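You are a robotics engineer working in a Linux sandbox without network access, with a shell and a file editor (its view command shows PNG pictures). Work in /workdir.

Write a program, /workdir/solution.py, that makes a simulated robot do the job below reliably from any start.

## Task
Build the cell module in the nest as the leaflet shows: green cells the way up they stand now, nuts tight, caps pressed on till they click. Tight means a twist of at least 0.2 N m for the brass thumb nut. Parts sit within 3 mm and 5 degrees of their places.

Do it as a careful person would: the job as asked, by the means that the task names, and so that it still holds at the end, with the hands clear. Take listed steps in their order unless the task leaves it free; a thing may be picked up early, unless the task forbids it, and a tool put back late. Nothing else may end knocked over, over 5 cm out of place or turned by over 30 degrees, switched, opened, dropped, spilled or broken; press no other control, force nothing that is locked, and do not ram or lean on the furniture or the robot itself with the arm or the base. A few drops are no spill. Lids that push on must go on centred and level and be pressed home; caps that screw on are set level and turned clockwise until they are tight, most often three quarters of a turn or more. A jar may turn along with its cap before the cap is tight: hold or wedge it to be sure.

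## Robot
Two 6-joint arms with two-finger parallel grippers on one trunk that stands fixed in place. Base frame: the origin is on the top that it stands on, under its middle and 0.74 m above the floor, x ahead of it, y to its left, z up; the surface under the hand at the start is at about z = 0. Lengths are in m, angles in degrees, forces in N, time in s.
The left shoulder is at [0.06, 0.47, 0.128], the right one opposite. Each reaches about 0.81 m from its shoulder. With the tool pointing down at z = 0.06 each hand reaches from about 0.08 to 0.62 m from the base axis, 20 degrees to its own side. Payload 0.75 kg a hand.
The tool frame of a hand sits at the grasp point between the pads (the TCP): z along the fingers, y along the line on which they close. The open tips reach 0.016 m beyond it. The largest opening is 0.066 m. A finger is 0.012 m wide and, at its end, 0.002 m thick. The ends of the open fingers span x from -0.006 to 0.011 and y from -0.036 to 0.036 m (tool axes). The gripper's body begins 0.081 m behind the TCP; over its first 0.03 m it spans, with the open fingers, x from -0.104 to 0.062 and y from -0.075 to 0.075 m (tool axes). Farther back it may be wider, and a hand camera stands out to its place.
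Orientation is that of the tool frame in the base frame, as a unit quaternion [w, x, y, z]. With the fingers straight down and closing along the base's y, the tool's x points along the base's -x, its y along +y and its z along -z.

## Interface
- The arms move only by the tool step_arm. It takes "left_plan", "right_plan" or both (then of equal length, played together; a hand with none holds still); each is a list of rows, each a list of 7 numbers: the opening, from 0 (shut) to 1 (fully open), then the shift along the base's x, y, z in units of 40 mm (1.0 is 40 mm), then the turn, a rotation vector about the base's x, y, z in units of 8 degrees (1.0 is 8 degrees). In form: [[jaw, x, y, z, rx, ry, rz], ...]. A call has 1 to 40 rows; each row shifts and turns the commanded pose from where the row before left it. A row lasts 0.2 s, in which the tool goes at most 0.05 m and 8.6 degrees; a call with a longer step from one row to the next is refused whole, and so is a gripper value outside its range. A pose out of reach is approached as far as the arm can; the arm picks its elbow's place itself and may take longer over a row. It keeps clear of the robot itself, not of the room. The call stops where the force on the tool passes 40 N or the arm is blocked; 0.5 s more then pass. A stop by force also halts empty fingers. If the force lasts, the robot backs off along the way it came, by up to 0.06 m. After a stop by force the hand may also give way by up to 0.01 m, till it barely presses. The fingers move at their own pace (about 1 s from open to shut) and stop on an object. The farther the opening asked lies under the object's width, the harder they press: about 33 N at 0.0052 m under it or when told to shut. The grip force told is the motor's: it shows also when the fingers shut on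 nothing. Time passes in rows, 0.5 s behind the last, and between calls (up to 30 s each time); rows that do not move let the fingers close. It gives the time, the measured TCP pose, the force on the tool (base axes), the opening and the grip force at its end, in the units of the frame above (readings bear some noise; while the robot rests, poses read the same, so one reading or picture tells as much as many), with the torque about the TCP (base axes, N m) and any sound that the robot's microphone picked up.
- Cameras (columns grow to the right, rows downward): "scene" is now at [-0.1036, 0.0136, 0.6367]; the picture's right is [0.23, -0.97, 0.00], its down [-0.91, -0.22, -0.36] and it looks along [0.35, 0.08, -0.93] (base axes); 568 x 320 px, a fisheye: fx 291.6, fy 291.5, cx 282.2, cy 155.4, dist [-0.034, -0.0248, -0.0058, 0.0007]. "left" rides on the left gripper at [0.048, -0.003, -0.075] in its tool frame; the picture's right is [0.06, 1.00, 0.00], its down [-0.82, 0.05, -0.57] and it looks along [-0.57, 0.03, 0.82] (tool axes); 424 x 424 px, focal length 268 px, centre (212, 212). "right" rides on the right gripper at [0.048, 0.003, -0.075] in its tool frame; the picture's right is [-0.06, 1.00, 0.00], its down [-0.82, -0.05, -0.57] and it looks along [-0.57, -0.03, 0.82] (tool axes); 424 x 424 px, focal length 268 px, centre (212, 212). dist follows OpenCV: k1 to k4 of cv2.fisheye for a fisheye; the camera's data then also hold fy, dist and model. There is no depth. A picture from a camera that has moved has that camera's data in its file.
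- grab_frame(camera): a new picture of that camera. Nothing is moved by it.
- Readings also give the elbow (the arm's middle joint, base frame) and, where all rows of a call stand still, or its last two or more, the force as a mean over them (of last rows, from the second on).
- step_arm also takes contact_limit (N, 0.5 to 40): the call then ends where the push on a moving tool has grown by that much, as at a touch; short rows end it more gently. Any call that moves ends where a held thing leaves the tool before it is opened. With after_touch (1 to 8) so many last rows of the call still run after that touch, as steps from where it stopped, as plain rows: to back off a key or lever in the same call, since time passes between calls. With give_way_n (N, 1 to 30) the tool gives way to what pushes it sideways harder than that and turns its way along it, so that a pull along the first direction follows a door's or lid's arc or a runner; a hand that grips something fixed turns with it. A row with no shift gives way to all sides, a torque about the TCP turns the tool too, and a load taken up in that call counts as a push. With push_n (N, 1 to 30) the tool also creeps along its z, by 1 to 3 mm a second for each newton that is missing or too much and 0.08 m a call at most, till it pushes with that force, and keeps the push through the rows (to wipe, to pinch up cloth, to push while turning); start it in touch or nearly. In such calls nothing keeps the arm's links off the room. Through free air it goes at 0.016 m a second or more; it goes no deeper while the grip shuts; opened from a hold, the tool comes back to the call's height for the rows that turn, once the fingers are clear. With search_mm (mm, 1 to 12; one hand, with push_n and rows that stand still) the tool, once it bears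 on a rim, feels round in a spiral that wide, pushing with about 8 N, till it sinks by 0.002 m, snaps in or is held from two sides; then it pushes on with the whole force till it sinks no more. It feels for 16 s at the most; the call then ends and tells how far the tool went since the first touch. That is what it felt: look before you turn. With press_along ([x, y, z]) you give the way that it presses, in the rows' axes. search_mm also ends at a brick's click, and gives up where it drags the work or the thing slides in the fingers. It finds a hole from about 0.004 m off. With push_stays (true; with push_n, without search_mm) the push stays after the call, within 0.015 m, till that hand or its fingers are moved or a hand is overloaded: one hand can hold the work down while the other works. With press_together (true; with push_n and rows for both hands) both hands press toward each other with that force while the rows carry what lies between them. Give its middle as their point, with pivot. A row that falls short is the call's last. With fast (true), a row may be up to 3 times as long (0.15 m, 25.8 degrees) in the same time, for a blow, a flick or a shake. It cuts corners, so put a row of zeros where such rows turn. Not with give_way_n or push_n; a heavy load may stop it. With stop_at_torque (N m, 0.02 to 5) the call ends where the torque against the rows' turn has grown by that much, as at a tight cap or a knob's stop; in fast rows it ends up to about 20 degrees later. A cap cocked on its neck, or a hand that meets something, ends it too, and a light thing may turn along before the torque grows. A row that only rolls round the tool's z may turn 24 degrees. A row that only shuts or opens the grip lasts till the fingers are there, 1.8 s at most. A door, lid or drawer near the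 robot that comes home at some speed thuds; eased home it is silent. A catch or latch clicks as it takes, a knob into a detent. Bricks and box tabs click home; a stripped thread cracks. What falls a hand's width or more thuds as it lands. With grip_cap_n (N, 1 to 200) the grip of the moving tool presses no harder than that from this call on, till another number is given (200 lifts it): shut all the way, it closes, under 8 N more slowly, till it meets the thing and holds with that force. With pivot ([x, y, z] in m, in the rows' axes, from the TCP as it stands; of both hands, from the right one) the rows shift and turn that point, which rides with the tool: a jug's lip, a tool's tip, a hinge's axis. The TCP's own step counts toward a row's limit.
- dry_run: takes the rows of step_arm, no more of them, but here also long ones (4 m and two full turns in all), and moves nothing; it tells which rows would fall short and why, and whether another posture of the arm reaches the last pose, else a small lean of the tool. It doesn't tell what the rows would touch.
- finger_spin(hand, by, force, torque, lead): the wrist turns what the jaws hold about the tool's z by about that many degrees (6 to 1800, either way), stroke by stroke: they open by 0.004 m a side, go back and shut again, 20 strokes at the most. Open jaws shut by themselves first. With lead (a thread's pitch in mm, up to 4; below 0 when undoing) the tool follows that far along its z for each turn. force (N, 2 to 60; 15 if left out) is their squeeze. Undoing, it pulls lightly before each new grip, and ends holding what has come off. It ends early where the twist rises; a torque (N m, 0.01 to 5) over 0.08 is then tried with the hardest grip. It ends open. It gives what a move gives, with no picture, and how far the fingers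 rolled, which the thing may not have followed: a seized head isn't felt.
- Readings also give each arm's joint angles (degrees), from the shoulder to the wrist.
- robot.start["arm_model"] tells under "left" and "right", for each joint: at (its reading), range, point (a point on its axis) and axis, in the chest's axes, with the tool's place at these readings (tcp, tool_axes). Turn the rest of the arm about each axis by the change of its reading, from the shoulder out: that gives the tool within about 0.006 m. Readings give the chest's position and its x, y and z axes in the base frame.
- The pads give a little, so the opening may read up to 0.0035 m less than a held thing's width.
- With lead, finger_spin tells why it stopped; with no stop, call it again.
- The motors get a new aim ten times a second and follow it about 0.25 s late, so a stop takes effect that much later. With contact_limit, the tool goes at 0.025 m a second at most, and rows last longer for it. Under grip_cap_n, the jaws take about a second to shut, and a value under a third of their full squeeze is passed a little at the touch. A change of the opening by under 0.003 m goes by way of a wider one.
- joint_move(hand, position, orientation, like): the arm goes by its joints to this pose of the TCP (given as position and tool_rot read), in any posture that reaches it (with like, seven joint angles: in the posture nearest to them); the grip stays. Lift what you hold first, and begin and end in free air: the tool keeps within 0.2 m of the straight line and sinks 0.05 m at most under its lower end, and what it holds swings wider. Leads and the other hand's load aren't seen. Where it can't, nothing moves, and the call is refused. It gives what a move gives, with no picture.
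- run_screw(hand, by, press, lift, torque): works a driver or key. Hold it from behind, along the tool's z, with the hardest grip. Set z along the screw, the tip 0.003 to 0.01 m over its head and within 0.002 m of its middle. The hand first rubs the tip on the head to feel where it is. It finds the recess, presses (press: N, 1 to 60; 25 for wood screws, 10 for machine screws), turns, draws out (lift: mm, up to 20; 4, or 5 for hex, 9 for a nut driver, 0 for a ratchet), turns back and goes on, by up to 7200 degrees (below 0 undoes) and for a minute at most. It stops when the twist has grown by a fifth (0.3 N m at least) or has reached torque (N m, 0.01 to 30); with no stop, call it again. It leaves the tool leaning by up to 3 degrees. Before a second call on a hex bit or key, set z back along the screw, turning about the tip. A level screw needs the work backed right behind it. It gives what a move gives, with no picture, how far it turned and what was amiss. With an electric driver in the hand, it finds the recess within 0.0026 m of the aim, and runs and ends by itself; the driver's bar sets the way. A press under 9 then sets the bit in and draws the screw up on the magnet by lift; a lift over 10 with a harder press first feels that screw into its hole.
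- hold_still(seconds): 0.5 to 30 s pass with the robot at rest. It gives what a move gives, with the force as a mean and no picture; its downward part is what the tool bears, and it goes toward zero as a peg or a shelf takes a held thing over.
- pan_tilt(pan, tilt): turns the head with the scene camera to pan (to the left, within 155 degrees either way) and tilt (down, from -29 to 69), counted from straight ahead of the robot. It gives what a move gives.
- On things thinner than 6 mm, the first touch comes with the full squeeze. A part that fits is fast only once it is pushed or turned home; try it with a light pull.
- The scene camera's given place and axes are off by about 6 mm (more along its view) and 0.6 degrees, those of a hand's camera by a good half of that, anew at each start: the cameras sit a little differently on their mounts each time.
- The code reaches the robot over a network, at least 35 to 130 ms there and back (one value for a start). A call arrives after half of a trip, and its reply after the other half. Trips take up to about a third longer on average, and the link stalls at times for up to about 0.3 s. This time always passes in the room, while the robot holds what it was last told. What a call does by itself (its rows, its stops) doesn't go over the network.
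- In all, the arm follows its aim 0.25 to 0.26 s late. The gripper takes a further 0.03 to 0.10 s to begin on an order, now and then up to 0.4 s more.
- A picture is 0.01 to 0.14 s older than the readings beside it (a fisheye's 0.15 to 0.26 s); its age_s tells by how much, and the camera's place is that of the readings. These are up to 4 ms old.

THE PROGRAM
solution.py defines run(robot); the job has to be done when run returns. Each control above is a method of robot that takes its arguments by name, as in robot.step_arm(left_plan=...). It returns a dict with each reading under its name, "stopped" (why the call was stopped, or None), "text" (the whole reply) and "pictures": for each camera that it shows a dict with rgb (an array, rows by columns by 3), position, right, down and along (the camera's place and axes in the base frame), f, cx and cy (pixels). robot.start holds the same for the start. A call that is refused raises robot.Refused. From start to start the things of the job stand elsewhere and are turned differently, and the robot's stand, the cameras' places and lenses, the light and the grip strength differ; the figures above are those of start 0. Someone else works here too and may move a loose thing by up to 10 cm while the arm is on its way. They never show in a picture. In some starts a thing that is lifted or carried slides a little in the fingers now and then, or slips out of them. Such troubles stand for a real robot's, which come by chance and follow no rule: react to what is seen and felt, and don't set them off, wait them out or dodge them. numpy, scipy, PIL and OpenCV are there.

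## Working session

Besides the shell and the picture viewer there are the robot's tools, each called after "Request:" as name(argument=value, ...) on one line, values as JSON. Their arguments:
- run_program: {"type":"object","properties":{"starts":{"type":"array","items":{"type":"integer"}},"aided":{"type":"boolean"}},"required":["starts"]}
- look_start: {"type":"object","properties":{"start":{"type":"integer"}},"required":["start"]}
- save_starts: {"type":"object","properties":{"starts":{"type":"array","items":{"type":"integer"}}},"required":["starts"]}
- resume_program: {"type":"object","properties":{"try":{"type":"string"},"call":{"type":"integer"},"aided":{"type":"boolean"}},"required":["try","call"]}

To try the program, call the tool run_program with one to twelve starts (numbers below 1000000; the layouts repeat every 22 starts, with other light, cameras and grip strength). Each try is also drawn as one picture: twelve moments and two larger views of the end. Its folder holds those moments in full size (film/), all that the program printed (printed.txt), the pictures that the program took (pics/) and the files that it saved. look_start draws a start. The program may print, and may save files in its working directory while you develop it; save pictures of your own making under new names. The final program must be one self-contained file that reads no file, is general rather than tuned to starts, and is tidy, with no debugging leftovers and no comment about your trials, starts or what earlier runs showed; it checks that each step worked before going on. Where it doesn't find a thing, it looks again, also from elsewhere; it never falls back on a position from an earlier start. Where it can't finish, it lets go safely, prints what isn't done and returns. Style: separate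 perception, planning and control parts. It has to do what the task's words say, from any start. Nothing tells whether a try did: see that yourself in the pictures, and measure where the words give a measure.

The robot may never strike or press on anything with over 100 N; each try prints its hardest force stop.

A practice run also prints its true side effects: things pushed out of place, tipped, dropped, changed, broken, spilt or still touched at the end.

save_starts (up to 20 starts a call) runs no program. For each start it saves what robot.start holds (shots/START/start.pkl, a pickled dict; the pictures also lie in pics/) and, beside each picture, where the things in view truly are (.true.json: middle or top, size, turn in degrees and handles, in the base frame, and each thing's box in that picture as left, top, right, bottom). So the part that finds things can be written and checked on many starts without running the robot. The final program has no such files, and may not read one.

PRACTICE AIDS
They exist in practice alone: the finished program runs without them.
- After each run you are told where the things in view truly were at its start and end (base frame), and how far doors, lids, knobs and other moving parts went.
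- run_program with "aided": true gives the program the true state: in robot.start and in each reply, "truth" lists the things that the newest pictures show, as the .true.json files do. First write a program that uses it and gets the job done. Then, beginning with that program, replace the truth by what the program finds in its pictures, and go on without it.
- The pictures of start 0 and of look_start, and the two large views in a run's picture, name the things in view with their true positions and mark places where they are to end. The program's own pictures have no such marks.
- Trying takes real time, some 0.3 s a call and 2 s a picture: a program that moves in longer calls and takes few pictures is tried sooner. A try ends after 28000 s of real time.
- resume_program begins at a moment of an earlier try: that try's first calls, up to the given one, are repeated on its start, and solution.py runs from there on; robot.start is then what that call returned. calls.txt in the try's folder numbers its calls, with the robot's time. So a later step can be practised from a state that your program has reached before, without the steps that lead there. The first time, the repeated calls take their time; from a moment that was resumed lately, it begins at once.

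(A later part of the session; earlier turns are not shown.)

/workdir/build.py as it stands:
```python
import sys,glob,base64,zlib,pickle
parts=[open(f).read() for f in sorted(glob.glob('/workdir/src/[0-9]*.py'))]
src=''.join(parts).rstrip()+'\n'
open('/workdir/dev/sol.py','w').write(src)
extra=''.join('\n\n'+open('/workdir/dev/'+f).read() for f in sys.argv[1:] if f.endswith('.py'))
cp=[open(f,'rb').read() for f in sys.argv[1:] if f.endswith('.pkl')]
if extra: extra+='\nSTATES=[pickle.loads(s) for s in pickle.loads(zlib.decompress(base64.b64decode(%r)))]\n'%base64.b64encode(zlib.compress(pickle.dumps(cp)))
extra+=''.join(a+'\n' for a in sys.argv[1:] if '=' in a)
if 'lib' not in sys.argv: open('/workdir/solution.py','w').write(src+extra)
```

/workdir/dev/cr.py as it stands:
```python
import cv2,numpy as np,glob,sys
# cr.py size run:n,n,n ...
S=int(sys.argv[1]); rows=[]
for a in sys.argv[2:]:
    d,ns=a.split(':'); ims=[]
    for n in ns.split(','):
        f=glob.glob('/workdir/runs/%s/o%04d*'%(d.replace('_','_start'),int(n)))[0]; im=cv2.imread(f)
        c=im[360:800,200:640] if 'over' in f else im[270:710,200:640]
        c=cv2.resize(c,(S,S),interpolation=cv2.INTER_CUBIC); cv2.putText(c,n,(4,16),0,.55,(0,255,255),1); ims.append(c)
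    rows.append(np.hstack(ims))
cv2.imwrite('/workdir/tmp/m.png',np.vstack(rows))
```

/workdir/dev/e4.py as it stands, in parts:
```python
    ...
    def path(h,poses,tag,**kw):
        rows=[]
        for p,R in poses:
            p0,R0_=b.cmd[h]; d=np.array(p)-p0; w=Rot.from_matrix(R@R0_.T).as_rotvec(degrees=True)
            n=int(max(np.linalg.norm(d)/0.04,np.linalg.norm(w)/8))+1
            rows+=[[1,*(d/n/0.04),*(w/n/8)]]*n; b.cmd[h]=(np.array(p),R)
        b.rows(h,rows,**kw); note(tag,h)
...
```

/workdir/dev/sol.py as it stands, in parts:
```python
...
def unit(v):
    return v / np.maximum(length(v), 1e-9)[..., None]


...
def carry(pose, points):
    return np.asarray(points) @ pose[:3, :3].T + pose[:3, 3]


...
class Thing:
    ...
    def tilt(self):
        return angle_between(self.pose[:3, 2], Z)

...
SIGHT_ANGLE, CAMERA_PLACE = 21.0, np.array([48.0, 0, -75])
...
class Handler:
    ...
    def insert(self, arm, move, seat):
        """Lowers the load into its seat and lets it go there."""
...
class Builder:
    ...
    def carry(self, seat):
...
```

```bash
cd /workdir; awk -F'[][]' '$2>=860 && $2<=960' runs/041_start84/log.txt | cut -c1-220 | head -70
```

```text
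[860]     bring [ 0.46 -0.21  0.67 -0.01 -0.03 -0.22] [ 0.  -1.1  5.7]
[863]   confirm black cap True 0.48 first 0.48 [ 0.01 -1.   -0.   -0.12 -0.06 -0.5 ]
[863] CHECKPOINT 18 black cap t=0 cpu 200
[863] PLAN black cap right cost 9.52 via [102.   46.5   0. ] [  0.   0. 135.] [ 98.  -37.6   8.7] [ 49.2  79.7 -49.4] lean 37 52 grip [-8.4  0.  21.6] [  0.  127.5   0. ] open 32 32
[866]   confirm black cap True 0.61 first 0.60 [ 0.6  -0.77  0.12  0.45  0.24  1.12]
[871]     shut 16.3 [-1.8 -1.6  4.8]
[873]   set_down [102.   46.5   0. ] [  0.   0. 135.]
[875]   sight 0.90 moved [ 0.47 -0.03 -1.23  0.01  5.69 -0.02] slack [0. 0. 0.] off [ 0.79 -1.06 45.67 -3.88 -4.37  0.28]
[876]     bring [ 0.56  0.63 14.6  -0.   -0.55  0.  ] [0.6 1.9 3.8]
[877]     bring [ 0.18 -1.29  5.72 -0.01 -0.14  0.12] [0.4 2.3 2.8]
[878]   >> step_arm stopped in row 3 (right hand): the force on the tool changed by as much as 
[878]     bring [ 0.84 -0.02  1.43 -0.09  0.12 -0.41] [ 0.6  1.6 -0.9]
[882]   confirm black cap True 0.45 first 0.45 [-0.13  1.3   0.   -0.    0.   -0.  ]
[882] CHECKPOINT 18 black cap t=0 cpu 204
[882] PLAN black cap left cost 0.01 final [101.9  47.8   0. ] [ -0.   0. -30.] lean 0 0 grip [ 2.5  0.  21. ] [  0. 180.   0.] open 32 32
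[885]   confirm black cap True 0.36 first 0.36 [ 0.02 -0.45  0.   -0.    0.    0.  ]
[890]     shut 16.4 [0.2 6.1 2. ]
[894]   sight 0.37 moved [ -1.5    0.06   0.19   0.04 -11.18   0.02] slack [-0.11 -0.72  0.87] off [ 0.46 -1.45 54.34 -9.39 -5.41  0.24]
[895]     bring [-0.41  1.12 26.29  0.01 -0.02 -0.22] [-5.8 10.1 -3. ]
[896]   sight 0.42 moved [ 0.04 -0.06  0.1   0.03 -0.4   0.01] slack [ 0.08 -0.72  0.93] off [-0.39  0.98 26.31 -0.38 -0.16 -0.27]
[897]     bring [-0.41  0.79 18.75 -0.08  0.   -0.17] [-1.2  2.1  1.6]
[898]   >> step_arm stopped in row 6 (left hand): the force on the tool changed by as much as w
[898]     bring [-0.37  0.24 11.85 -0.16 -0.14 -0.02] [-1.8  4.  -1.8]
[899]   >> step_arm stopped in row 5 (left hand): the force on the tool changed by as much as w
[899]     bring [-0.78  0.87 12.06 -0.15  0.   -0.03] [-5.6  8.8 -1.4]
[900]   sight 0.42 moved [ 0.89  0.18  0.01 -0.    4.92  0.01] slack [-0.06 -0.39  0.83] off [-1.26  2.02 12.11  4.1   2.52 -0.05]
[903]     bring [-0.35  0.44 24.23  0.15  0.   -0.19] [  6.3 -11.4   0.6]
[904]   sight 0.39 moved [ 0.11 -0.02  0.01 -0.01 -0.43 -0.01] slack [-0.01 -0.24  0.18] off [-0.23  0.65 23.61 -0.25 -0.3  -0.18]
[905]     bring [-0.25 -0.13 20.84 -0.33 -0.18  0.04] [ 0.8 -1.6  4.6]
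[906]     bring [-0.21  0.14 16.58 -0.05 -0.05  0.04] [-0.9  1.3  1.3]
[907]   >> step_arm stopped in row 7 (left hand): the force on the tool changed by as much as w
[907]     bring [-0.72  0.84 11.77 -0.07  0.02  0.04] [-4.6  8.8 -1.4]
[908]   >> step_arm stopped in row 5 (left hand): the force on the tool changed by as much as w
[908]     bring [-0.21  0.59 11.08 -0.32 -0.23  0.02] [-2.9  4.5 -1.3]
[909]   sight 0.41 moved [ 0.04 -0.05 -0.01  0.02 -0.12 -0.  ] slack [-0.15 -0.04  0.68] off [-0.51  0.82 11.56 -0.41 -0.22 -0.01]
[912]     bring [ 0.99 -1.33 27.06 -0.4  -0.18 -0.26] [ 0.6 -1.   4.8]
[913]   sight 0.40 moved [ 0.31  0.06 -3.13  0.05  0.48  0.02] slack [-0.11 -0.33  0.51] off [ 1.18 -1.59 30.06 -0.    0.05 -0.23]
[914]     bring [ 1.28 -1.48 19.93 -0.14 -0.13  0.38] [ 1.2 -1.   4.8]
[915]     bring [ 1.05 -1.36 16.27  0.14  0.07  0.12] [ 0.  -0.8  3.6]
[916]   >> step_arm stopped in row 6 (left hand): the force on the tool changed by as much as w
[916]     bring [ 0.39 -0.47 14.86 -0.11 -0.21 -0.21] [-5.2  9.2 -2. ]
[917]   >> step_arm stopped in row 6 (left hand): the force on the tool changed by as much as w
[917]     bring [-0.74 -0.35 14.86  0.01  0.15 -0.36] [-4.8  7.3 -1.4]
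[918]   sight 0.49 moved [ 1.41 -0.04  3.11  0.05 10.88 -0.01] slack [ 0.08 -0.05  0.64] off [-1.48  1.26 12.09  9.32  5.67 -0.34]
[921]     bring [-0.34  1.21 24.85  0.28 -0.01  0.02] [  6.1 -10.4  -0.3]
[922]   sight 0.33 moved [ 0.17  0.    0.02  0.02  0.08 -0.  ] slack [-0.23 -0.34  0.92] off [-0.72  1.18 25.04  0.37  0.08  0.08]
[923]     bring [-0.94  1.31 21.27 -0.19 -0.19  0.17] [  5.7 -11.5   0.3]
[924]   >> step_arm stopped in row 7 (left hand): the force on the tool changed by as much as w
[924]     bring [-1.85  1.63 11.93 -0.48 -0.06 -0.11] [-3.7  4.5 -3. ]
[925]   >> step_arm stopped in row 5 (left hand): the force on the tool changed by as much as w
[925]     bring [-0.64  1.46 11.61 -0.44 -0.32 -0.12] [-0.2  1.5  0.2]
[926]   sight 0.41 moved [ 0.14 -0.    0.18 -0.03 -0.73  0.  ] slack [-0.34 -0.18  0.8 ] off [-0.86  1.8  11.22 -0.98 -0.69 -0.21]
[928] SETBACK the black cap does not go into its seat
[928]   FORGET black cap [269.3 136.9 125.9] [ -0.1  -0.5 -59.8]
[928] CHECKPOINT 18 black cap t=1690 cpu 208
[928]   set_down [ 98.5 113.    0. ] [  0.   0. -90.]
[930]   sight 0.28 moved [ 0.18 -0.09  0.2   0.03 -0.15 -0.01] slack [ 0. -0.  0.] off [-0.84 -0.81 46.95 -0.21  0.07 -0.03]
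[931]     bring [-0.17 -0.84 14.98 -0.2  -0.01 -0.14] [ 0.2 -0.6  4.3]
[932]     bring [-0.01 -0.98  6.57 -0.23 -0.06 -0.14] [ 0.1 -1.7  3.7]
[933]     bring [ 0.14 -0.99 -0.46 -0.22 -0.04  0.02] [ 0.9 -1.4  3.7]
[936]   confirm black cap False 0.34 first 0.34 [ 0.97 -0.28  0.    0.    0.    0.  ]
[936] SETBACK the black cap is not where it was
[936] CHECKPOINT 18 black cap t=0 cpu 208
[945]   found black cap 0.73 [ 91.8 112.    8.7] [-0.9 90.   0.9] tilt 90
[947]   confirm black cap True 0.74 first 0.74 [-0.71  0.14 -0.    0.01 -0.74 -1.11]
[947]   ENDS black cap [0.   0.52] [0. 1.] turned  [108.8 112.2   8.9] [  0.1 -90.7   0.1]
[947] PLAN black cap left cost 17.07 via [ 95.7 -38.2   8.7] [ 35.1  84.9 -35.1] [108.8 112.2   8.9] [ 128.     0.1 -126.4] lean 1 0 grip [-10.    0.   13.5] [ 0. 90.  0.] open 32 32
[949]   confirm black cap True 0.74 first 0.73 [-2.47 -0.04  0.02  0.    0.73 -0.35]
[954]     shut 17.2 [-0.3 -3.3  3.3]
[955]   set_down [ 95.7 -38.2   8.7] [ 35.1  84.9 -35.1]
```

```bash
cd /workdir; awk -F'[][]' '$2>=740 && $2<=862' runs/041_start84/log.txt | grep -v bring | cut -c1-220 | head -60; cd dev; python cr.py 400 041_84:875,882,885,894 ; cat ../src/40_bench.py
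```

```text
[741]   sight 0.91 moved [ 0.17  0.06 -0.2  -0.02 -0.22 -0.04] slack [ 0.48 -0.79  0.63] off [ 0.2   0.19  8.   -0.02 -0.11 -0.17]
[744]   over nut 0.81 [ 0.15  0.22  7.73 -0.2   0.05 -0.  ] side 0.3 up 7.7 ptp 0.1 slack [ 0.93 -0.84  0.68]
[744] CHECKPOINT 17 nut t=0 cpu 185
[748]   over nut 0.80 [ 0.04  1.01  8.04 -0.45  0.02  0.  ] side 1.1 up 8.0 ptp 0.2 slack [0.7  0.55 0.06]
[750]     shut 25.3 [-2.9  5.5  2.5]
[751]     rolled 315.8 to 158.1 twist 0.06 25.3 [-0.7  1.7  4.6]
[754]   over nut 0.87 [ 0.11  1.19  6.92 -0.52  0.4   0.  ] side 1.3 up 6.9 ptp 0.3 slack [0.87 0.22 0.18]
[758]     shut 25.8 [-2.5  5.4 -0.6]
[759]     rolled 315.5 to 158.0 twist 0.00 25.3 [1.1 0.6 0.4]
[762]   over nut 0.83 [ 0.05  1.08  6.01 -0.53  0.13  0.  ] side 1.2 up 6.0 ptp 0.2 slack [0.96 0.14 0.11]
[766]     shut 25.9 [ 2.6 -4.3  0.2]
[767]     rolled 315.6 to 158.1 twist 0.06 25.8 [ 4.  -8.6  0.7]
[771]   over nut 0.83 [ 0.1  -0.13  4.74 -0.24 -0.04  0.  ] side 0.2 up 4.7 ptp 0.1 slack [ 0.03 -0.56  0.28]
[775]     shut 25.8 [-3.   8.6 -0.5]
[776]     rolled 315.5 to 158.4 twist 0.05 25.8 [0.1 0.2 1.5]
[779]   over nut 0.84 [ 0.11 -0.07  4.19 -0.49  0.06  0.  ] side 0.1 up 4.2 ptp 0.2 slack [-0.13 -0.4   0.02]
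[783]     shut 25.9 [  5.3 -13.4   0.1]
[784]     rolled 315.9 to 158.4 twist 0.01 25.8 [-1.4 -1.1 -1.2]
[787]   over nut 0.86 [ 0.05  0.09  3.15 -0.52  0.43  0.  ] side 0.3 up 3.1 ptp 0.3 slack [ 0.79 -0.84 -0.02]
[789]     shut 25.4 [-4.9 11.7 -0.2]
[790]     rolled 315.7 to 157.7 twist 0.02 25.4 [-2.9  9.6  0.3]
[793]   over nut 0.84 [ 0.02  1.05  2.5  -0.54  0.37  0.  ] side 1.2 up 2.5 ptp 0.3 slack [0.41 0.18 0.09]
[794]     shut 26.0 [-1.5  5.2 -0.2]
[795]   >> step_arm stopped in row 39 (left hand): the torque grew by the amount asked; the com
[795]     rolled 303.3 to 145.6 twist -0.22 25.2 [-2.3  4.8 -1.9]
[796]     rolled -0.1 to 145.5 twist 0.22 25.2 [-1.6  2.5 -2.2]
[797]     rolled 1.8 to 147.3 twist 0.35 25.2 [ 0.4 -0.9  0.5]
[798]     rolled 2.4 to 149.7 twist 0.35 25.5 [-0.4 -3.3  0.5]
[799]     rolled 2.3 to 152.0 twist 0.38 25.5 [ 0.  -2.5  0.3]
[800]     rolled 2.3 to 154.4 twist 0.41 25.5 [ 0.5 -3.7  0.9]
[801]     rolled 2.8 to 157.2 twist 0.39 25.6 [ 0.5 -3.5  0.6]
[802]     rolled 2.6 to 159.8 twist 0.32 25.7 [  5.1 -12.8   3.4]
[803]     rolled 2.1 to 161.9 twist 0.41 25.7 [-1.2  0.1 -3.8]
[804]     rolled 2.8 to 164.7 twist 0.26 25.6 [-0.5 -0.1 -3.5]
[805]     rolled 2.5 to 167.2 twist 0.39 25.3 [ 1.8 -6.   0. ]
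[809]   over nut 0.82 [-0.01 -0.09  1.5  -0.38  0.63 -0.  ] side 0.1 up 1.5 ptp 0.3 slack [ 1.07 -0.99  0.  ]
[812]     shut 25.9 [  5.1 -10.   -0.4]
[813]   >> step_arm stopped in row 3 (left hand): the torque grew by the amount asked; the comm
[813]     rolled 12.5 to -145.5 twist -0.15 25.2 [ 3.3 -8.8  3.7]
[814]     rolled -0.2 to -145.7 twist 0.23 25.3 [-1.4  3.   0.6]
[815]     rolled 1.5 to -144.2 twist 0.38 25.4 [ 2.  -7.8  2.1]
[819]   over nut 0.85 [-0.02  1.02  2.18 -0.64 -0.16 -0.  ] side 1.2 up 2.2 ptp 0.3 slack [0.55 0.8  0.3 ]
[819] CHECKPOINT 18 black cap t=0 cpu 188
[822]   confirm black cap True 0.80 first 0.80 [ 0.51  0.26  0.   -0.   -0.    0.  ]
[822]   ENDS black cap [ 0.   -0.15] [0. 1.]   [ 410.7 -123.3    0. ] [   0.    -0.  -119.5]
[822] PLAN black cap right cost 1.94 final [ 410.7 -123.3    0. ] [-0.  -0.   0.5] lean 30 30 grip [-2.8  0.  20.9] [  0. 150.   0.] open 32 32
[824]   confirm black cap True 0.60 first 0.60 [-1.01  0.03 -0.    0.    0.   -0.  ]
[829]     shut 17.3 [2.6 4.4 3.8]
[832] DROPPED 18
[832] SETBACK the black cap was dropped on purpose
[832]   FORGET black cap [300.3 119.2 144.2] [-0.3  0.4 75.2]
[832] CHECKPOINT 18 black cap t=1514 cpu 189
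[841]   found black cap 0.47 [462.6 117.5  22. ] [ 44.   76.9 -47.7] tilt 85
[844]   confirm black cap True 0.38 first 0.00 [  9.3    0.19 -13.08   4.73   2.62  -3.41]
[844]   ENDS black cap [0.   0.29] [0.   0.98]  unsure [471.9 117.7   8.9] [ 49.4  80.6 -48.7]
[847]   confirm black cap True 0.51 first 0.51 [ 0.19 -4.53  0.28  0.81  0.41  0.04]
[847]   ENDS black cap [0.9 0. ] [1. 0.]   [472.1 113.2   9.2] [ 49.8  81.4 -48.4]
[847] PLAN black cap left cost 14.69 via [ 97.9 -36.6   8.7] [ 48.9  80.  -48.9] [472.1 113.2   9.2] [ 49.8  81.4 -48.4] lean 6 7 grip [-10.2   0.   12.2] [ 0.  82.5  0. ] open 32 32
[849]   confirm black cap True 0.54 first 0.51 [-0.65 -0.89 -0.07 -0.22 -0.09 -1.97]
[854]     shut 16.4 [ 2.8 -2.7  5.7]
# ======================================================================================
# Perception: what is known of the bench
# ======================================================================================

# How many things there are of each name, and the credibility that a find must have.
STOCK = {"rack": (1, 0.15), "carrier": (1, 0.45), "plate": (1, 0.45), "cell": (12, 0.3), "nut": (2, 0.3),
         "red cap": (1, 0.25), "copper bar": (1, 0.4), "aluminium bar": (1, 0.45), "black cap": (1, 0.45)}
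ROUND = ("cell", "nut", "red cap", "black cap")
SCENE_SPREAD = np.array([4, 4, 6, 0.5, 0.5, 0.5])

# The marks of a cap's open end, a cell's flat end and a nut's hub end are higher than these.
OPEN_END_MARK, FLAT_END_MARK, HUB_END_MARK = 0.36, -0.15, 0.15


def upright_guess(thing, spread):
    """A thing that seems to stand on the bench is put level on it; others may still tilt."""
    if thing.tilt < 6 and abs(thing.pose[2, 3]) < 2.5:
        thing.pose = level(*thing.pose[:2, 3], 0, yaw_of(thing.pose[:3, 0]))
        return sliding(thing, spread, spread)
    return Guess(thing, (spread, spread, 1, 2, 2, spread))


class Bench:
    """The things that have been found. Some are fitted in the module, and of some round ones
    it is unsure which end is which. Lost things are kept for their last place. Hops counts, by
    name, how often things were put down on the bench since the last part was fitted."""

    def __init__(self):
        self.things, self.module, self.unsure, self.lost = list(STANDS), [], set(), []
        self.flat_end_up, self.hops = True, collections.Counter()

    def named(self, *names):
        return [thing for thing in self.things if thing.name in names]

    def loose(self, *names):
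        return [thing for thing in self.named(*names or STOCK)
                if thing not in self.module and thing.name not in FIXTURES]

    def without(self, *things):
        return [thing for thing in self.things if thing not in things]

    def missing(self):
        return [name for name, (count, _) in STOCK.items() if len(self.named(name)) < count]

    def forget(self, thing):
        if thing in self.things:
            self.things.remove(thing)
            self.lost.append(thing)

    def find_nest(self, overview):
        """Finds the nest and the rest behind it in the head camera's view."""
        finder = Finder([overview])
        found = [thing for name in ("nest", "rest") for thing in recognise(finder, name, STANDS, 0.1)[:1]]
        if len(found) == 2:
            adjust([overview], [sliding(thing) for thing in found], [], (3, 3, 2, 2), view_spread=SCENE_SPREAD)
            self.things = [*STANDS, *found]
        return len(found) == 2

    def calibrate(self, overview, views, models):
        """Finds the errors of the arms from their views of the blue rest, and then of the nest too."""
        marks = nest, rest = self.named("nest", "rest")
        showing = [view for view in views if len(view.edges_in_sight(edge_table([rest]), Obstacles([]))[0]) > 25]
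        for model in models:
            adjust([view for view in showing if view.model is model], [sliding(rest, 0.1, 0.1)], [],
                   (60, 50, 40, 30, 20, 15, 10, 7, 5, 3), [model])
        trials = [nest.at(nudged(nest.pose, np.array([x, y, 0, 0, 0, yaw])))
                  for x, y, yaw in itertools.product((-7, -3.5, 0, 3.5, 7), (-5, 0, 5), (-1.5, 0, 1.5))]
        fit(showing, [sliding(trial, 5, 2) for trial in trials], [], (4, 3, 2))
        nest.pose = trials[agreement(showing, trials, [])[0].argmax()].pose
        adjust(showing, [sliding(mark, 5, 1) for mark in marks], marks, (4, 3, 3, 2, 2), models)
        adjust([overview], [sliding(mark, 0.01, 0.01) for mark in marks], [], (4, 3, 2, 2), view_spread=SCENE_SPREAD)
        for view in views:
            view.update()

    def concord(self, views, models):
        """The share of the things' edges that an arm's views confirm, for the arm where it is least."""
        things = self.named("nest", "rest") + self.loose()
        results = (agreement([view for view in views if view.model is model], things, self.things) for model in models)
        return min(np.average(shares, weights=seen + 1e-6) for shares, seen in results)

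    def take_first_stock(self, overview, views, models):
        """Seeks all things, and sharpens their poses and the arm models together. If the models
        were poor before that, the things are sought afresh."""
        for _ in range(3):
            self.things, self.unsure = self.without(*self.named(*STOCK)), set()
            self.take_stock([overview, *views])
            sharp = self.concord(views, models) > 0.72
            guesses = [upright_guess(thing, 4) for thing in self.named("nest", "rest") + self.loose()]
            adjust(views, guesses, self.things, (16, 13, 10, 8, 6, 5, 4, 3, 2, 2), models)
            if sharp:
                break

    def find_leaflet(self, views):
        rest = self.named("rest")[0].pose[:2, 3]
        finder = Finder(views, Chart(rest + (60, -400), rest + (260, 400), 2))
        self.things += recognise(finder, "leaflet", self.things, 0.15)[:1]

    def add(self, thing):
        self.things.append(thing)
        if thing.name in ROUND:
            self.unsure.add(thing)

    def take_stock(self, views, area=BENCH, floor=0.0):
        """Seeks the missing things in some views."""
        finder = Finder(views, area, floor)
        for name, (count, least) in STOCK.items():
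            while name in self.missing() and (found := recognise(finder, name, self.things, least)):
                for thing in found[:count - len(self.named(name))]:
                    self.add(thing)

    def note_way_up(self, views):
        """Takes the cells that stand now to be the right way up, and notes the look of their tops."""
        standing = [cell for cell in self.named("cell") if cell.tilt < 15]
        marks = [end_marks(views, cell, self.without(cell)) for cell in standing]
        self.flat_end_up = sum((mark[1] - FLAT_END_MARK) * weight[1] for mark, weight in marks) >= 0
        self.unsure -= set(standing)

    def tell_ends(self, thing, views):
        """Turns an unsure thing end for end if the views call for it. Tells whether it was turned."""
        marks, weights = end_marks(views, thing, self.without(thing))
        if thing.name == "cell":
            like_top = marks - FLAT_END_MARK if self.flat_end_up else FLAT_END_MARK - marks
        else:
            like_top = (HUB_END_MARK if thing.name == "nut" else OPEN_END_MARK) - marks
        vote = weights * like_top @ (-1, 1)
        if abs(vote) > 0.08:
            self.unsure.discard(thing)
        if vote < -0.08:
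            thing.pose = thing.pose @ frame(thing.shape.height * Z, turn(Y * 180))
        return vote < -0.08

    def forget_vanished(self, views):
        """Forgets the loose things whose tint the views do not show where it should be."""
        for thing in self.loose():
            near = [view for view in views if length(view.eye - thing.centre) < 400]
            shown = body_shown(near, thing, Obstacles(self.without(thing)))
            if len(shown) >= 16 and np.mean(shown) < 0.08:
                self.forget(thing)

    def confirm(self, thing, views):
        """Sharpens a thing's pose in some views, and tells whether it is still there."""
        others = self.without(thing)
        trials = [thing.at(shifted(start.pose, offset)) for start in (thing, at_rest(thing, Terrain(others, thing.centre)))
                  for offset in (0 * X, *5 * spokes(4), *11 * spokes(8))]
        fit(views, [upright_guess(trial, 4) for trial in trials], others, (12, 8, 5, 3, 2, 2))
        scores = conformity(views, trials, others)
        best = trials[0] if scores[0] > scores.max() - 0.08 else trials[scores.argmax()]
        thing.pose = shifted(best.pose, Z * max(0, -best.corners[:, 2].min()))
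        return scores.max() > 0.36

    def find_over(self, thing, goal, highest, views, hiding=()):
        """Finds a thing in a goal pose, or stuck at most so high above it, straight or askew.
        Gives its credibility there."""
        heights = np.arange(0, highest, 3.5)
        straight = [thing.at(shifted(goal, Z * height)) for height in heights]
        askew = [thing.at(nudged(goal, np.append(Z * height, 6 * axis))) for height in heights[1::2] for axis in spokes(6)]
        trials, scene = straight + askew, [*self.without(thing), *hiding]
        fit(views, [Guess(trial, (1, 1, 4, 1.5, 1.5, 1) if trial in straight else (3, 3, 3, 5, 5, 4), frame(trial.centre))
                    for trial in trials], scene, (8, 6, 4, 3, 2, 2))
        scores = credibility(views, trials, scene)
        best = np.argmax(scores - np.append(0.003 * heights, np.full(len(askew), 0.09)))
        thing.pose = trials[best].pose
        return scores[best]

    def find_held(self, view, thing, in_hand):
        """Finds a thing in the fingers, where it may have slid or swung from its last pose in the
        hand. Gives its pose in the hand and the share of its edges that the view confirms."""
        pads = view.tool @ frame((PAD_X, 0, TIP - 6))
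        spread = (0.6, 0.4, 0.6, 0.5, 2, 6 if thing.name.endswith("bar") else 0.8)
        changes = list(itertools.product((0, -3, 3, -7, 6, 10), (0, -5, 5, -11, 11, -18, 18)))
        trials = [thing.at(nudged(pads, np.append(-slide * Z, swing * pads[:3, 1])) @ inverse(pads) @ view.tool @ in_hand)
                  for slide, swing in changes]
        near, scene = [view.between_fingers()], [view.fingers, *self.without(thing)]
        fit(near, [Guess(trial, spread, pads) for trial in trials], scene, (9, 6, 4, 3, 2, 2))
        shares = agreement(near, trials, scene)[0]
        best = np.argmax(shares - np.abs(changes) @ (0.012, 0.004))
        thing.pose = trials[best].pose
        return inverse(view.tool) @ thing.pose, shares[best]

    def place_view(self, view):
        """Sharpens the pose of a close view. The module has some play in the nest, so the view is
        placed in relation to the carrier or, once that is covered, to the plate."""
        marks = [part for part in self.module if part.name in ("carrier", "plate")][-1:] + self.named("nest", "rest")
        twins = [mark.at(mark.pose) for mark in marks]
        guesses = [sliding(twin, 0.05, 0.02) if twin.name in FIXTURES else sliding(twin, 0.35, 0.2) for twin in twins]
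        adjust([view], guesses, self.without(*marks) + twins, (6, 4, 3, 2, 2), view_spread=3 * VIEW_SPREAD)
        view.slack = step_between(view.unsettled, marks[0].pose @ inverse(twins[0].pose) @ view.pose)
        view.update()
```

View /workdir/tmp/m.png

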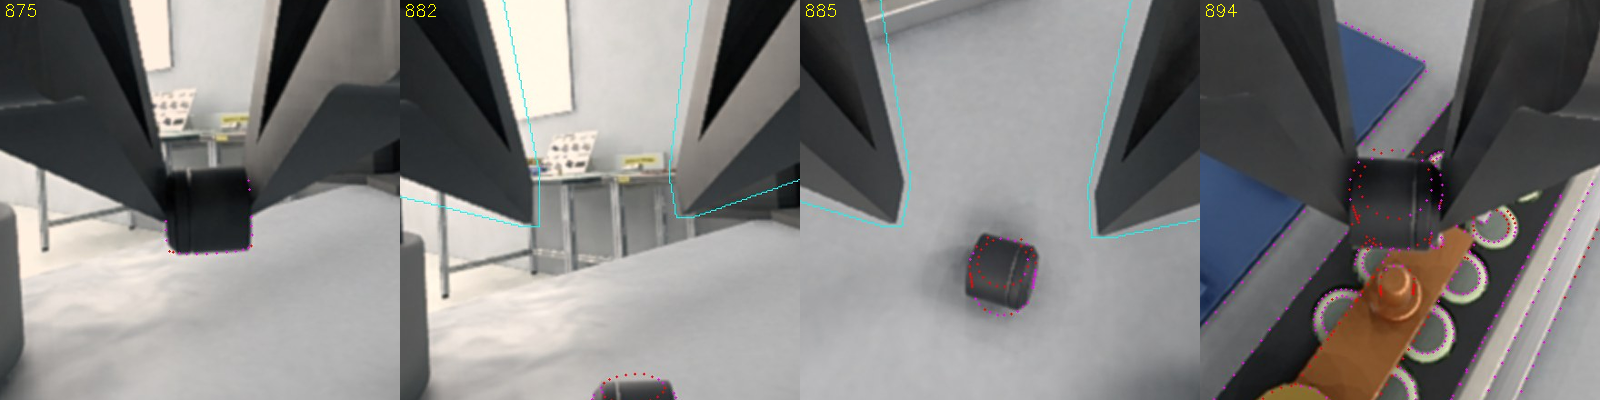

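```bash
cd /workdir; cat > /tmp/e2.py <<'E'
import sys; sys.path.insert(0,'/workdir/dev'); from ed import sub
sub('45','''                end_on = name == "nut" and abs(unit(carry(tool, CAMERA_PLACE) - point)[2]) > 0.95
                grips.append((tool, width, cost + 2 * catching + 3 * end_on, 48 if closing[2] else 33))''',
'''                end_on = abs(unit(carry(tool, CAMERA_PLACE) - point)[2]) > END_ON.get(name, 1)
                grips.append((tool, width, cost + 2 * catching + 3 * end_on, 48 if closing[2] else 33))''')
sub('45','''    which the camera sees a nut end on, and cannot tell its tilt."""''','''    which the camera sees it end on, and cannot tell its tilt."""''')
sub('45','''# The robot keeps a hand out of''','''# A thing is seen end on if the cosine between its axis and the line of sight is higher than this.
END_ON = {"nut": 0.95, "cell": 0.98}

# The robot keeps a hand out of''')
E
python /tmp/e2.py; python build.py lib; grep -h "PLAN cell.* final" runs/03[2-9]*/log.txt runs/04*/log.txt | grep -E "\-142.5|\-150\. |\-135\. " | cut -c1-200 | tail -30; cat src/35_finding.py
```

```text
[367] PLAN cell right cost 4.03 final [172.6 -49.4  10. ] [ 35.3 -85.6  34.9] lean 46 45 grip [ 8.8  0.  64.3] [   0. -135.    0.] open 32 32
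[346] PLAN cell right cost 3.88 final [390.  152.5  16.2] [ 74.3 -66.   74.2] lean 45 45 grip [ 8.8  0.  64.3] [   0. -135.    0.] open 32 32
[371] PLAN cell right cost 3.95 final [164.5 -50.1   9.5] [ 35.1 -85.2  35. ] lean 45 45 grip [ 8.8  0.  64.3] [   0. -135.    0.] open 32 32
[320] PLAN cell left cost 6.70 final [276.7 391.7   9.1] [ 79.  -61.   80.5] lean 44 45 grip [10.3  0.  65.7] [   0. -135.    0.] open 32 32
[357] PLAN cell left cost 4.84 final [187.8  60.   10.6] [-21.5 -89.7 -21. ] lean 47 45 grip [ 8.8  0.  64.3] [   0. -135.    0.] open 32 32
[440] PLAN cell left cost 3.74 final [44.9 98.1 10.5] [-102.1  -42.6  -99.5] lean 46 45 grip [ 8.8  0.  64.3] [   0. -135.    0.] open 32 32
[347] PLAN cell right cost 5.53 final [ 334.1 -192.    15.5] [-123.5   -8.1 -123.3] lean 45 45 grip [ 8.8  0.  64.3] [   0. -135.    0.] open 27 32
[387] PLAN cell right cost 4.47 final [ 68.6 110.7   9. ] [100.6 -42.1 100.5] lean 53 38 grip [ 8.1  0.  65.4] [   0.  -142.5    0. ] open 32 32
[418] PLAN cell right cost 5.04 final [141.4  83.    8.9] [ 82.7 -59.4  82.8] lean 52 38 grip [ 8.1  0.  65.4] [   0.  -142.5    0. ] open 32 32
[387] PLAN cell right cost 4.09 final [ 98.3 283.7   8.9] [ 71.2 -67.2  72.1] lean 44 45 grip [ 8.8  0.  64.3] [   0. -135.    0.] open 32 32
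[428] PLAN cell left cost 4.29 final [ 89.3 104.4   9.5] [-34.4 -85.7 -34.1] lean 53 37 grip [ 8.1  0.  65.4] [   0.  -142.5    0. ] open 32 32
[536] PLAN cell right cost 4.42 final [ 114.7 -128.3    9.2] [123.8  -8.  123.2] lean 53 38 grip [ 8.1  0.  65.4] [   0.  -142.5    0. ] open 32 32
[369] PLAN cell right cost 3.69 final [109.5   4.2   9.9] [101.  -41.6 101. ] lean 45 45 grip [ 8.8  0.  64.3] [   0. -135.    0.] open 32 32
[412] PLAN cell right cost 3.71 final [118.1  10.1   9.6] [101.3 -42.1 100.3] lean 46 45 grip [ 8.8  0.  64.3] [   0. -135.    0.] open 32 32
[427] PLAN cell right cost 3.68 final [190.6 -42.5   9.6] [101.2 -41.1 101.5] lean 45 45 grip [ 8.8  0.  64.3] [   0. -135.    0.] open 32 32
[469] PLAN cell right cost 3.88 final [117.8  10.   12. ] [102.7 -44.   97.8] lean 48 45 grip [ 8.8  0.  64.3] [   0. -135.    0.] open 32 32
[403] PLAN cell left cost 4.25 final [117.4  85.5   9.4] [-100.4  -42.9  -99.7] lean 53 37 grip [ 8.1  0.  65.4] [   0.  -142.5    0. ] open 32 32
[373] PLAN cell right cost 3.81 final [120.8 -71.4  10.1] [ 35.5 -86.   34.8] lean 46 45 grip [ 8.8  0.  64.3] [   0. -135.    0.] open 32 32
[416] PLAN cell left cost 3.75 final [117.3  51.1   9.9] [-101.7  -42.  -100.3] lean 46 45 grip [ 8.8  0.  64.3] [   0. -135.    0.] open 32 32
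[484] PLAN cell left cost 4.22 final [334.6 -25.4   9.8] [-80.2 -55.  -87.4] lean 55 30 grip [ 7.2  0.  66.4] [   0. -150.    0.] open 32 32
[628] PLAN cell left cost 3.57 final [  54.1 -129.7    9.6] [-101.4  -42.  -100.4] lean 46 45 grip [ 8.8  0.  64.3] [   0. -135.    0.] open 32 32
[328] PLAN cell left cost 6.61 final [279.5 389.5   8.9] [ 78.5 -60.8  80.7] lean 43 45 grip [10.3  0.  65.7] [   0. -135.    0.] open 32 32
[371] PLAN cell right cost 3.63 final [ 44.3 -93.6  10.3] [113.3 -27.7 110.8] lean 46 45 grip [ 8.8  0.  64.3] [   0. -135.    0.] open 32 32
[412] PLAN cell right cost 3.79 final [ 94.7 -94.8  10.7] [ 26.9 -88.7  26.2] lean 47 45 grip [ 8.8  0.  64.3] [   0. -135.    0.] open 32 32
[408] PLAN cell left cost 4.24 final [96.4 97.   8.9] [-30.4 -86.2 -30.4] lean 52 38 grip [ 8.1  0.  65.4] [   0.  -142.5    0. ] open 32 32
[366] PLAN cell right cost 4.08 final [158.1 -51.6  11.2] [ 35.6 -86.9  34.3] lean 47 45 grip [ 8.8  0.  64.3] [   0. -135.    0.] open 32 32
[444] PLAN cell right cost 3.93 final [160.7 -50.4   9.4] [ 35.1 -85.1  35. ] lean 45 45 grip [ 8.8  0.  64.3] [   0. -135.    0.] open 32 32
[467] PLAN cell right cost 4.29 final [193.5 -79.5  10.1] [ 36.9 -85.1  36.5] lean 46 45 grip [ 8.8  0.  64.3] [   0. -135.    0.] open 32 32
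[370] PLAN cell left cost 4.67 final [-71.1 203.2   9.3] [-112.6  -27.  -112. ] lean 53 38 grip [ 8.1  0.  65.4] [   0.  -142.5    0. ] open 32 32
[457] PLAN cell right cost 3.68 final [ 123.5 -140.8    9.7] [  0.  -90.3   0. ] lean 45 45 grip [ 8.8  0.  64.3] [   0. -135.    0.] open 32 32
# ======================================================================================
# Perception: finding the things on the bench
# ======================================================================================


def oblong(long, wide, yaw, reach, step):
    """A mask of a rectangle on a grid."""
    steps = step * np.arange(-math.ceil(reach / step), math.ceil(reach / step) + 1)
    local = np.stack(np.meshgrid(steps, steps, indexing="ij"), axis=-1) @ turn(Z * yaw)[:2, :2]
    return np.prod(ramp(np.array([long, wide]) / 2 - np.abs(local), -step / 2, step / 2), axis=-1)


def peaks(scores, chart, least, apart):
    """The peaks in a stack of score maps, best first: score, map number, x and y."""
    best, found = scores.max(0), []
    places = chart.points(0)[..., :2]
    while best.max() > least and len(found) < 40:
        row, column = np.unravel_index(best.argmax(), best.shape)
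        found.append((best[row, column], scores[:, row, column].argmax(), *places[row, column]))
        cv2.circle(best, (int(column), int(row)), round(apart / chart.step), 0, -1)
    return found


class Finder:
    """Lays several views over a part of the bench and proposes poses of things there.
    Its heights count from a floor, which may be the top of something."""

    def __init__(self, views, area=BENCH, floor=0.0):
        self.views, self.floor = views, floor
        self.fine, self.coarse = area, Chart(area.low, area.high, 4.0)
        self.weights = [view.bench_weight() for view in views]

    def overheads(self, tint, heights, chart, hidden=()):
        """For each height, the share of the views that show the tint at each place. The hidden
        things are left out, unless they lie below the floor."""
        sums = np.zeros((len(heights), *chart.shape, 2), np.float32)
        hidden = [thing for thing in hidden if thing.shape.tint == tint or thing.centre[2] > self.floor]
        for view, weight in zip(self.views, self.weights):
            weight = weight.astype(np.float32) * ~view.silhouette([*STANDS, *hidden], 1)
            layer = np.dstack([weight * view.tinted(tint), weight])
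            for total, z in zip(sums, heights):
                total += view.lay(layer, chart, self.floor + z)
        return sums[..., 0] / (sums[..., 1] + 0.15)

    def oblongs(self, tint, z, size, yaws, least, hidden=(), border=None, band=10.0):
        """Poses of rectangles that have the tint (or whose border has), unlike their surroundings."""
        chart = self.coarse
        overhead, scores = self.overheads(tint, [z], chart, hidden)[0], []
        reach = math.hypot(*size) / 2 + 1.5 * band
        for yaw in yaws:
            inside = oblong(*size, yaw, reach, chart.step)
            around = oblong(*np.add(size, 2 * band), yaw, reach, chart.step) - inside
            if border:
                hollow = oblong(*np.subtract(size, 2 * border), yaw, reach, chart.step)
                inside, around = inside - hollow, around + hollow
            kernel = (inside / inside.sum() - around / around.sum()).astype(np.float32)
            scores.append(cv2.filter2D(overhead, -1, kernel, borderType=cv2.BORDER_REPLICATE))
        return [level(x, y, 0, yaws[turned]) for _, turned, x, y in peaks(np.array(scores), chart, least, max(size[1], 16))[:6]]

    def lumps(self, tint, heights, radius, least, hidden=()):
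        """The middles of small lumps of a tint."""
        chart = self.fine if radius < 5 else self.coarse
        scores = np.array([cv2.GaussianBlur(overhead, (0, 0), 0.5 * radius / chart.step)
                           for overhead in self.overheads(tint, heights, chart, hidden)])
        return [np.array([x, y, heights[k]]) for _, k, x, y in peaks(scores, chart, least, 2 * radius + 3)]

    def columns(self, tint, heights, least, hidden=()):
        """The feet of upright columns of a tint."""
        scores = cv2.GaussianBlur(self.overheads(tint, heights, self.coarse, hidden).mean(0), (0, 0), 1.0)
        return [np.array([x, y, 0.0]) for _, _, x, y in peaks(scores[None], self.coarse, least, 17)]


def about_middle(name, middle, axes):
    return frame(middle - axes @ SHAPES[name].centre, axes)


def on_its_side(yaw):
    return turn(Z * yaw) @ turn(Y * 90)


def bar_poses(stud_hole, pin_hole):
    """The poses of a bar with its holes at these points."""
    along = unit(stud_hole - pin_hole)
    across = unit(np.cross(Z, along))
    flat = np.column_stack([along, across, np.cross(along, across)])
    middle = np.array([(BAR_STUD_X + BAR_PIN_X) / 2, 0, BAR_TOP - 1])
    return [frame((stud_hole + pin_hole) / 2, flat @ turn(X * roll)) @ frame(-middle)
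            for roll in (0, -35, 35, -70, 70, -105, 105, 180)]


def tilted_poses(name, middle, tilts):
    """Poses of a round thing about a middle, for pairs of a tilt and a step in its direction."""
    return [about_middle(name, middle, turn(Z * yaw) @ turn(Y * tilt)) for tilt, step in tilts for yaw in range(0, 360, step)]


def cell_proposals(finder, known):
    hidden = [thing for thing in known if thing.name in ("leaflet", "cell")]
    places = [[frame(foot)] for foot in finder.columns("green", (15, 33, 43, 53), 0.25, hidden)]
    for z in (9, 24):
        for pose in finder.oblongs("green", z, (62, 16), np.arange(0, 180, 15.0), 0.4, hidden, band=5):
            places.append([about_middle("cell", pose[:3, 3] + Z * z, on_its_side(yaw_of(pose[:3, 0]) + end))
                           for end in (0, 180)])
    if len(hidden) > 8:
        middles = finder.lumps("green", np.arange(10, 44, 6.0), 14, 0.2, hidden)
        places += [tilted_poses("cell", middle, ((0, 360), (25, 60), (55, 30), (90, 30))) for middle in middles[:4]]
    return places


def bar_proposals(finder, name, known):
    hidden = [thing for thing in known if thing.name in ("leaflet", "cell", "nut")]
    spots = finder.lumps("spot", np.arange(2, 40, 2.5), 1.5, 0.12, hidden)
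    pairs = [(a, b) for number, a in enumerate(spots) for b in spots[:number]
             if abs(length(a - b) - (BAR_STUD_X - BAR_PIN_X)) < 4][:6]
    if name == "copper bar":
        for z in (5, 17):
            found = finder.oblongs("copper", z, (88, 18), np.arange(0, 180, 10.0), 0.3, hidden, band=6)
            pairs += [carry(pose, [(36, 0, z), (-36, 0, z)]) for pose in found[:1]]
    places = [bar_poses(a, b) + bar_poses(b, a) for a, b in pairs]
    for edge in finder.oblongs("line", BAR_WIDE - 1, (88, 5), np.arange(0, 180, 4.0), 0.3, known, band=8)[:3]:
        places.append([edge @ level(along, 0, BAR_WIDE - 1, yaw) @ frame(axes=turn(X * side * 108))
                       @ frame((0, -side * BAR_WIDE / 2, -BAR_TOP / 2))
                       for along in (-4, 4) for yaw in (0, 180) for side in (-1, 1)])
    return places


def proposals(finder, name, known):
    """Where a thing may be: a list of places, each a list of the poses that it may have there."""
    if name in FIXTURES:
        tint, z, size, options = {"nest": ("cream", NEST_TOP, (212, 80), {"border": 10}),
                                  "rest": ("blue", 6, (250, 90), {}), "rack": ("dark", 15, (178, 136), {}),
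                                  "leaflet": ("paper", 0, (420, 32), {"band": 20})}[name]
        poses = finder.oblongs(tint, z, size, np.arange(-120, -59, 3.0), 0.12, **options)
        return [[pose @ frame(-16 * Y * (name == "leaflet"))] for pose in poses]
    if name == "cell":
        return cell_proposals(finder, known)
    if name.endswith("bar"):
        return bar_proposals(finder, name, known)
    shape = SHAPES[name]
    hidden = [thing for thing in known if thing.name == "leaflet" or thing.shape.tint == shape.tint]
    if name in ("carrier", "plate"):
        size = np.array([CARRIER_LONG, CARRIER_WIDE]) + 0.6 * shape.centre[2]
        places = finder.oblongs("dark", shape.centre[2], size, np.arange(0, 180, 4.0), 0.3, hidden)
        return [[make(name, place).laid(place[:3, 3], place[:3, :3] @ turn(X * roll)).pose
                 for roll in ((0, 180) if name == "plate" else (0, -90, 90))] for place in places]
    middles = finder.lumps(shape.tint, np.arange(7, 44, 4.0), NUT_RADIUS if name == "nut" else CAP_RADIUS, 0.4, hidden)
    return [tilted_poses(name, middle, ((0, 360), (35, 60), (90, 30), (145, 60), (180, 360))) for middle in middles[:8]]


def nearest_views(views, point, count=7):
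    showing = [view for view in views if view.shows(view.project(point))]
    return sorted(showing, key=lambda view: length(view.eye - point))[:count]


def tint_shown(views, thing, tint, points, obstacles):
    """How much the views show a tint at those of some points of a thing that are in sight."""
    points, values = carry(thing.pose, points), []
    for view in views:
        pixels = view.project(points)
        columns, rows = pixels[view.shows(pixels) & ~obstacles.hide(view.eye, points)].round().astype(int).T
        values += view.tinted(tint, (rows, columns)).tolist()
    return values


def body_shown(views, thing, obstacles):
    body = thing.shape.solids[0]
    inside = np.vstack([body.centre + share * (body.corners - body.centre) for share in (0.35, 0.8)])
    return tint_shown(views, thing, thing.shape.tint, inside, obstacles)


def aluminium_marks(views, bar, obstacles):
    """A grey bar is told from the grey bench by its dark holes or, if it lies on its side, by the
    bright line of its upper edge, which must stop at its ends."""
    def shown(tint, xs, y, z):
        return np.mean([0.4, *tint_shown(views, bar, tint, [(x, y, z) for x in xs], obstacles)])

    if bar.tilt < 75:
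        return ramp(min(shown("spot", [x], 0, BAR_TOP) for x in (BAR_STUD_X, BAR_PIN_X)), -0.2, 0.6)
    upper = math.copysign(BAR_WIDE / 2, bar.pose[2, 1])
    on, *beyond = (shown("line", xs, upper, BAR_TOP / 2) for xs in (range(-40, 41, 10), (-60, -54), (54, 60)))
    return ramp(on - max(beyond), 0, 0.4)


def plate_marks(views, plate, obstacles):
    """The top of the plate has two bright pins, and its underside has none."""
    upright = plate.tilt < 90
    pins = [(x, 0, PLATE_TOP + z if upright else -z) for x in (-PIN_X, PIN_X) for z in (2, 4, 6)]
    shown = ramp(np.mean([0.5, *tint_shown(views, plate, "glint", pins, obstacles)]), 0.1, 0.4)
    return 0.6 + 0.4 * (shown if upright else 1 - shown)


def conformity(views, things, scene):
    """How well the views bear out the edges and the tint of each of the things, from 0 to 1."""
    obstacles = Obstacles(scene)
    shares, seen = agreement(views, things, scene)
    tints = np.array([np.mean([0.5, *body_shown(views, thing, obstacles)]) for thing in things])
    return shares * seen / (seen + 8) * ramp(tints, 0, 0.7)


def credibility(views, things, scene):
    """The conformity of things of one name, times that of their telling marks if they have any."""
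    marks, obstacles = {"aluminium bar": aluminium_marks, "plate": plate_marks}.get(things[0].name), Obstacles(scene)
    return conformity(views, things, scene) * [marks(views, thing, obstacles) if marks else 1 for thing in things]


def plausible(thing, scene):
    """Whether a thing is not inside another, nor partly inside one of its kind. Cells fit into holes."""
    others = [other for other in scene if thing.name != "cell" or other.name not in ("rack", "carrier", "plate")]
    twins = [other for other in scene if other.name == thing.name]
    return (Obstacles(others).gaps(carry(thing.pose, thing.shape.centres)).min() > -1.5
            and Obstacles(twins).gaps(carry(thing.pose, thing.shape.points)).min() > -3)


def supported(thing, scene):
    return thing.corners[:, 2].min() < 25 or Obstacles(scene).gaps(thing.corners).min() < 6


def at_rest(thing, terrain):
    """The thing as it would rest on the level surface below it that is nearest in height."""
    floors = np.append(terrain.height(carry(thing.pose, thing.shape.points), 0), 0)
    floor = floors[np.abs(floors - thing.corners[:, 2].min()).argmin()]
    return thing.laid(np.append(thing.centre[:2], floor), thing.resting_axes)


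def best_fit(views, name, poses, scene):
    """Fits a thing from several poses, both freely and at rest, which is the likelier. Gives the
    best credibility and the thing as it fits there."""
    free = [make(name, pose) for pose in poses]
    views = nearest_views(views, free[0].centre)
    if not views:
        return 0.0, free[0]
    if free[0].shape.radii[0] > 60:
        fit(views, [sliding(thing) for thing in free], scene, (24, 16, 10, 6))
    fit(views, [sliding(thing) if name in FIXTURES else floating(thing, 4, 15) for thing in free], scene, (7, 5, 3, 2))
    terrain = Terrain(scene, free[0].centre)
    resting = [] if name in FIXTURES else [at_rest(thing, terrain) for thing in free]
    things = free + resting
    for thing in free:
        thing.pose = shifted(thing.pose, -Z * min(0, thing.corners[:, 2].min() + 1.5))
    fit(views, [sliding(thing, 3, 6) for thing in things], scene, (4, 3, 2))
    scores = credibility(views, things, scene) * [plausible(thing, scene) and supported(thing, scene) for thing in things]
    scores *= 1 if len(views) > 1 or name in FIXTURES else 0.5
    best = np.argmax(scores * [(1 if thing in resting else 0.88) - 0.1 * ramp(thing.tilt, 30, 150) for thing in things])
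    return scores[best], things[best]


def recognise(finder, name, known, least):
    """The things of a name that the views show besides the known ones, best first. Finds that
    are much weaker than the best are left for the next time, when more is known."""
    fits = [best_fit(finder.views, name, [shifted(pose, Z * finder.floor) for pose in poses], known)
            for poses in proposals(finder, name, known)]
    found = []
    for score, thing in sorted(fits, key=lambda entry: -entry[0]):
        if score > least and plausible(thing, found):
            found.append(thing)
            least = max(least, 0.65 * score)
    return found


def end_mark(name, view, pixels):
    """A logarithm of brightness on rings of pixels round an end: for a cell or cap the rim's over
    the middle's, and for a nut its span across the rings, which is small unless the hub is there."""
    colours = cv2.remap(view.image, pixels.astype(np.float32), None, cv2.INTER_LINEAR)
    shades = np.log(colours[..., 2 if name == "cell" else 0] + 0.02)
    return np.median(np.ptp(shades, axis=0)) if name == "nut" else np.median(shades[0]) - np.median(shades[1])


def end_marks(views, thing, scene):
    """The marks of the bottom and the top of a round thing, and how well the views show them."""
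    radii = {"cell": (7.9, 2.5), "nut": (5, 6, 7, 8)}.get(thing.name, (6.6, 2.5))
    obstacles, sums = Obstacles(scene), np.zeros((2, 2))
    for view, end in itertools.product(views, (0, 1)):
        points = carry(thing.pose, np.vstack([radius * spokes(16) for radius in radii]) + end * thing.shape.height * Z)
        sight, pixels = view.eye - points.mean(0), view.project(points)
        weight = ramp((2 * end - 1) * thing.pose[:3, 2] @ sight * view.matrix[0, 0] / (sight @ sight), 0.35, 1.0)
        if weight and (view.shows(pixels) & ~obstacles.hide(view.eye, points)).mean() > 0.85:
            sums[end] += weight * end_mark(thing.name, view, pixels.reshape(-1, 16, 2)), weight
    return sums[:, 0] / np.maximum(sums[:, 1], 1e-6), sums[:, 1]

grep: warning: stray \ before -
grep: warning: stray \ before -
```

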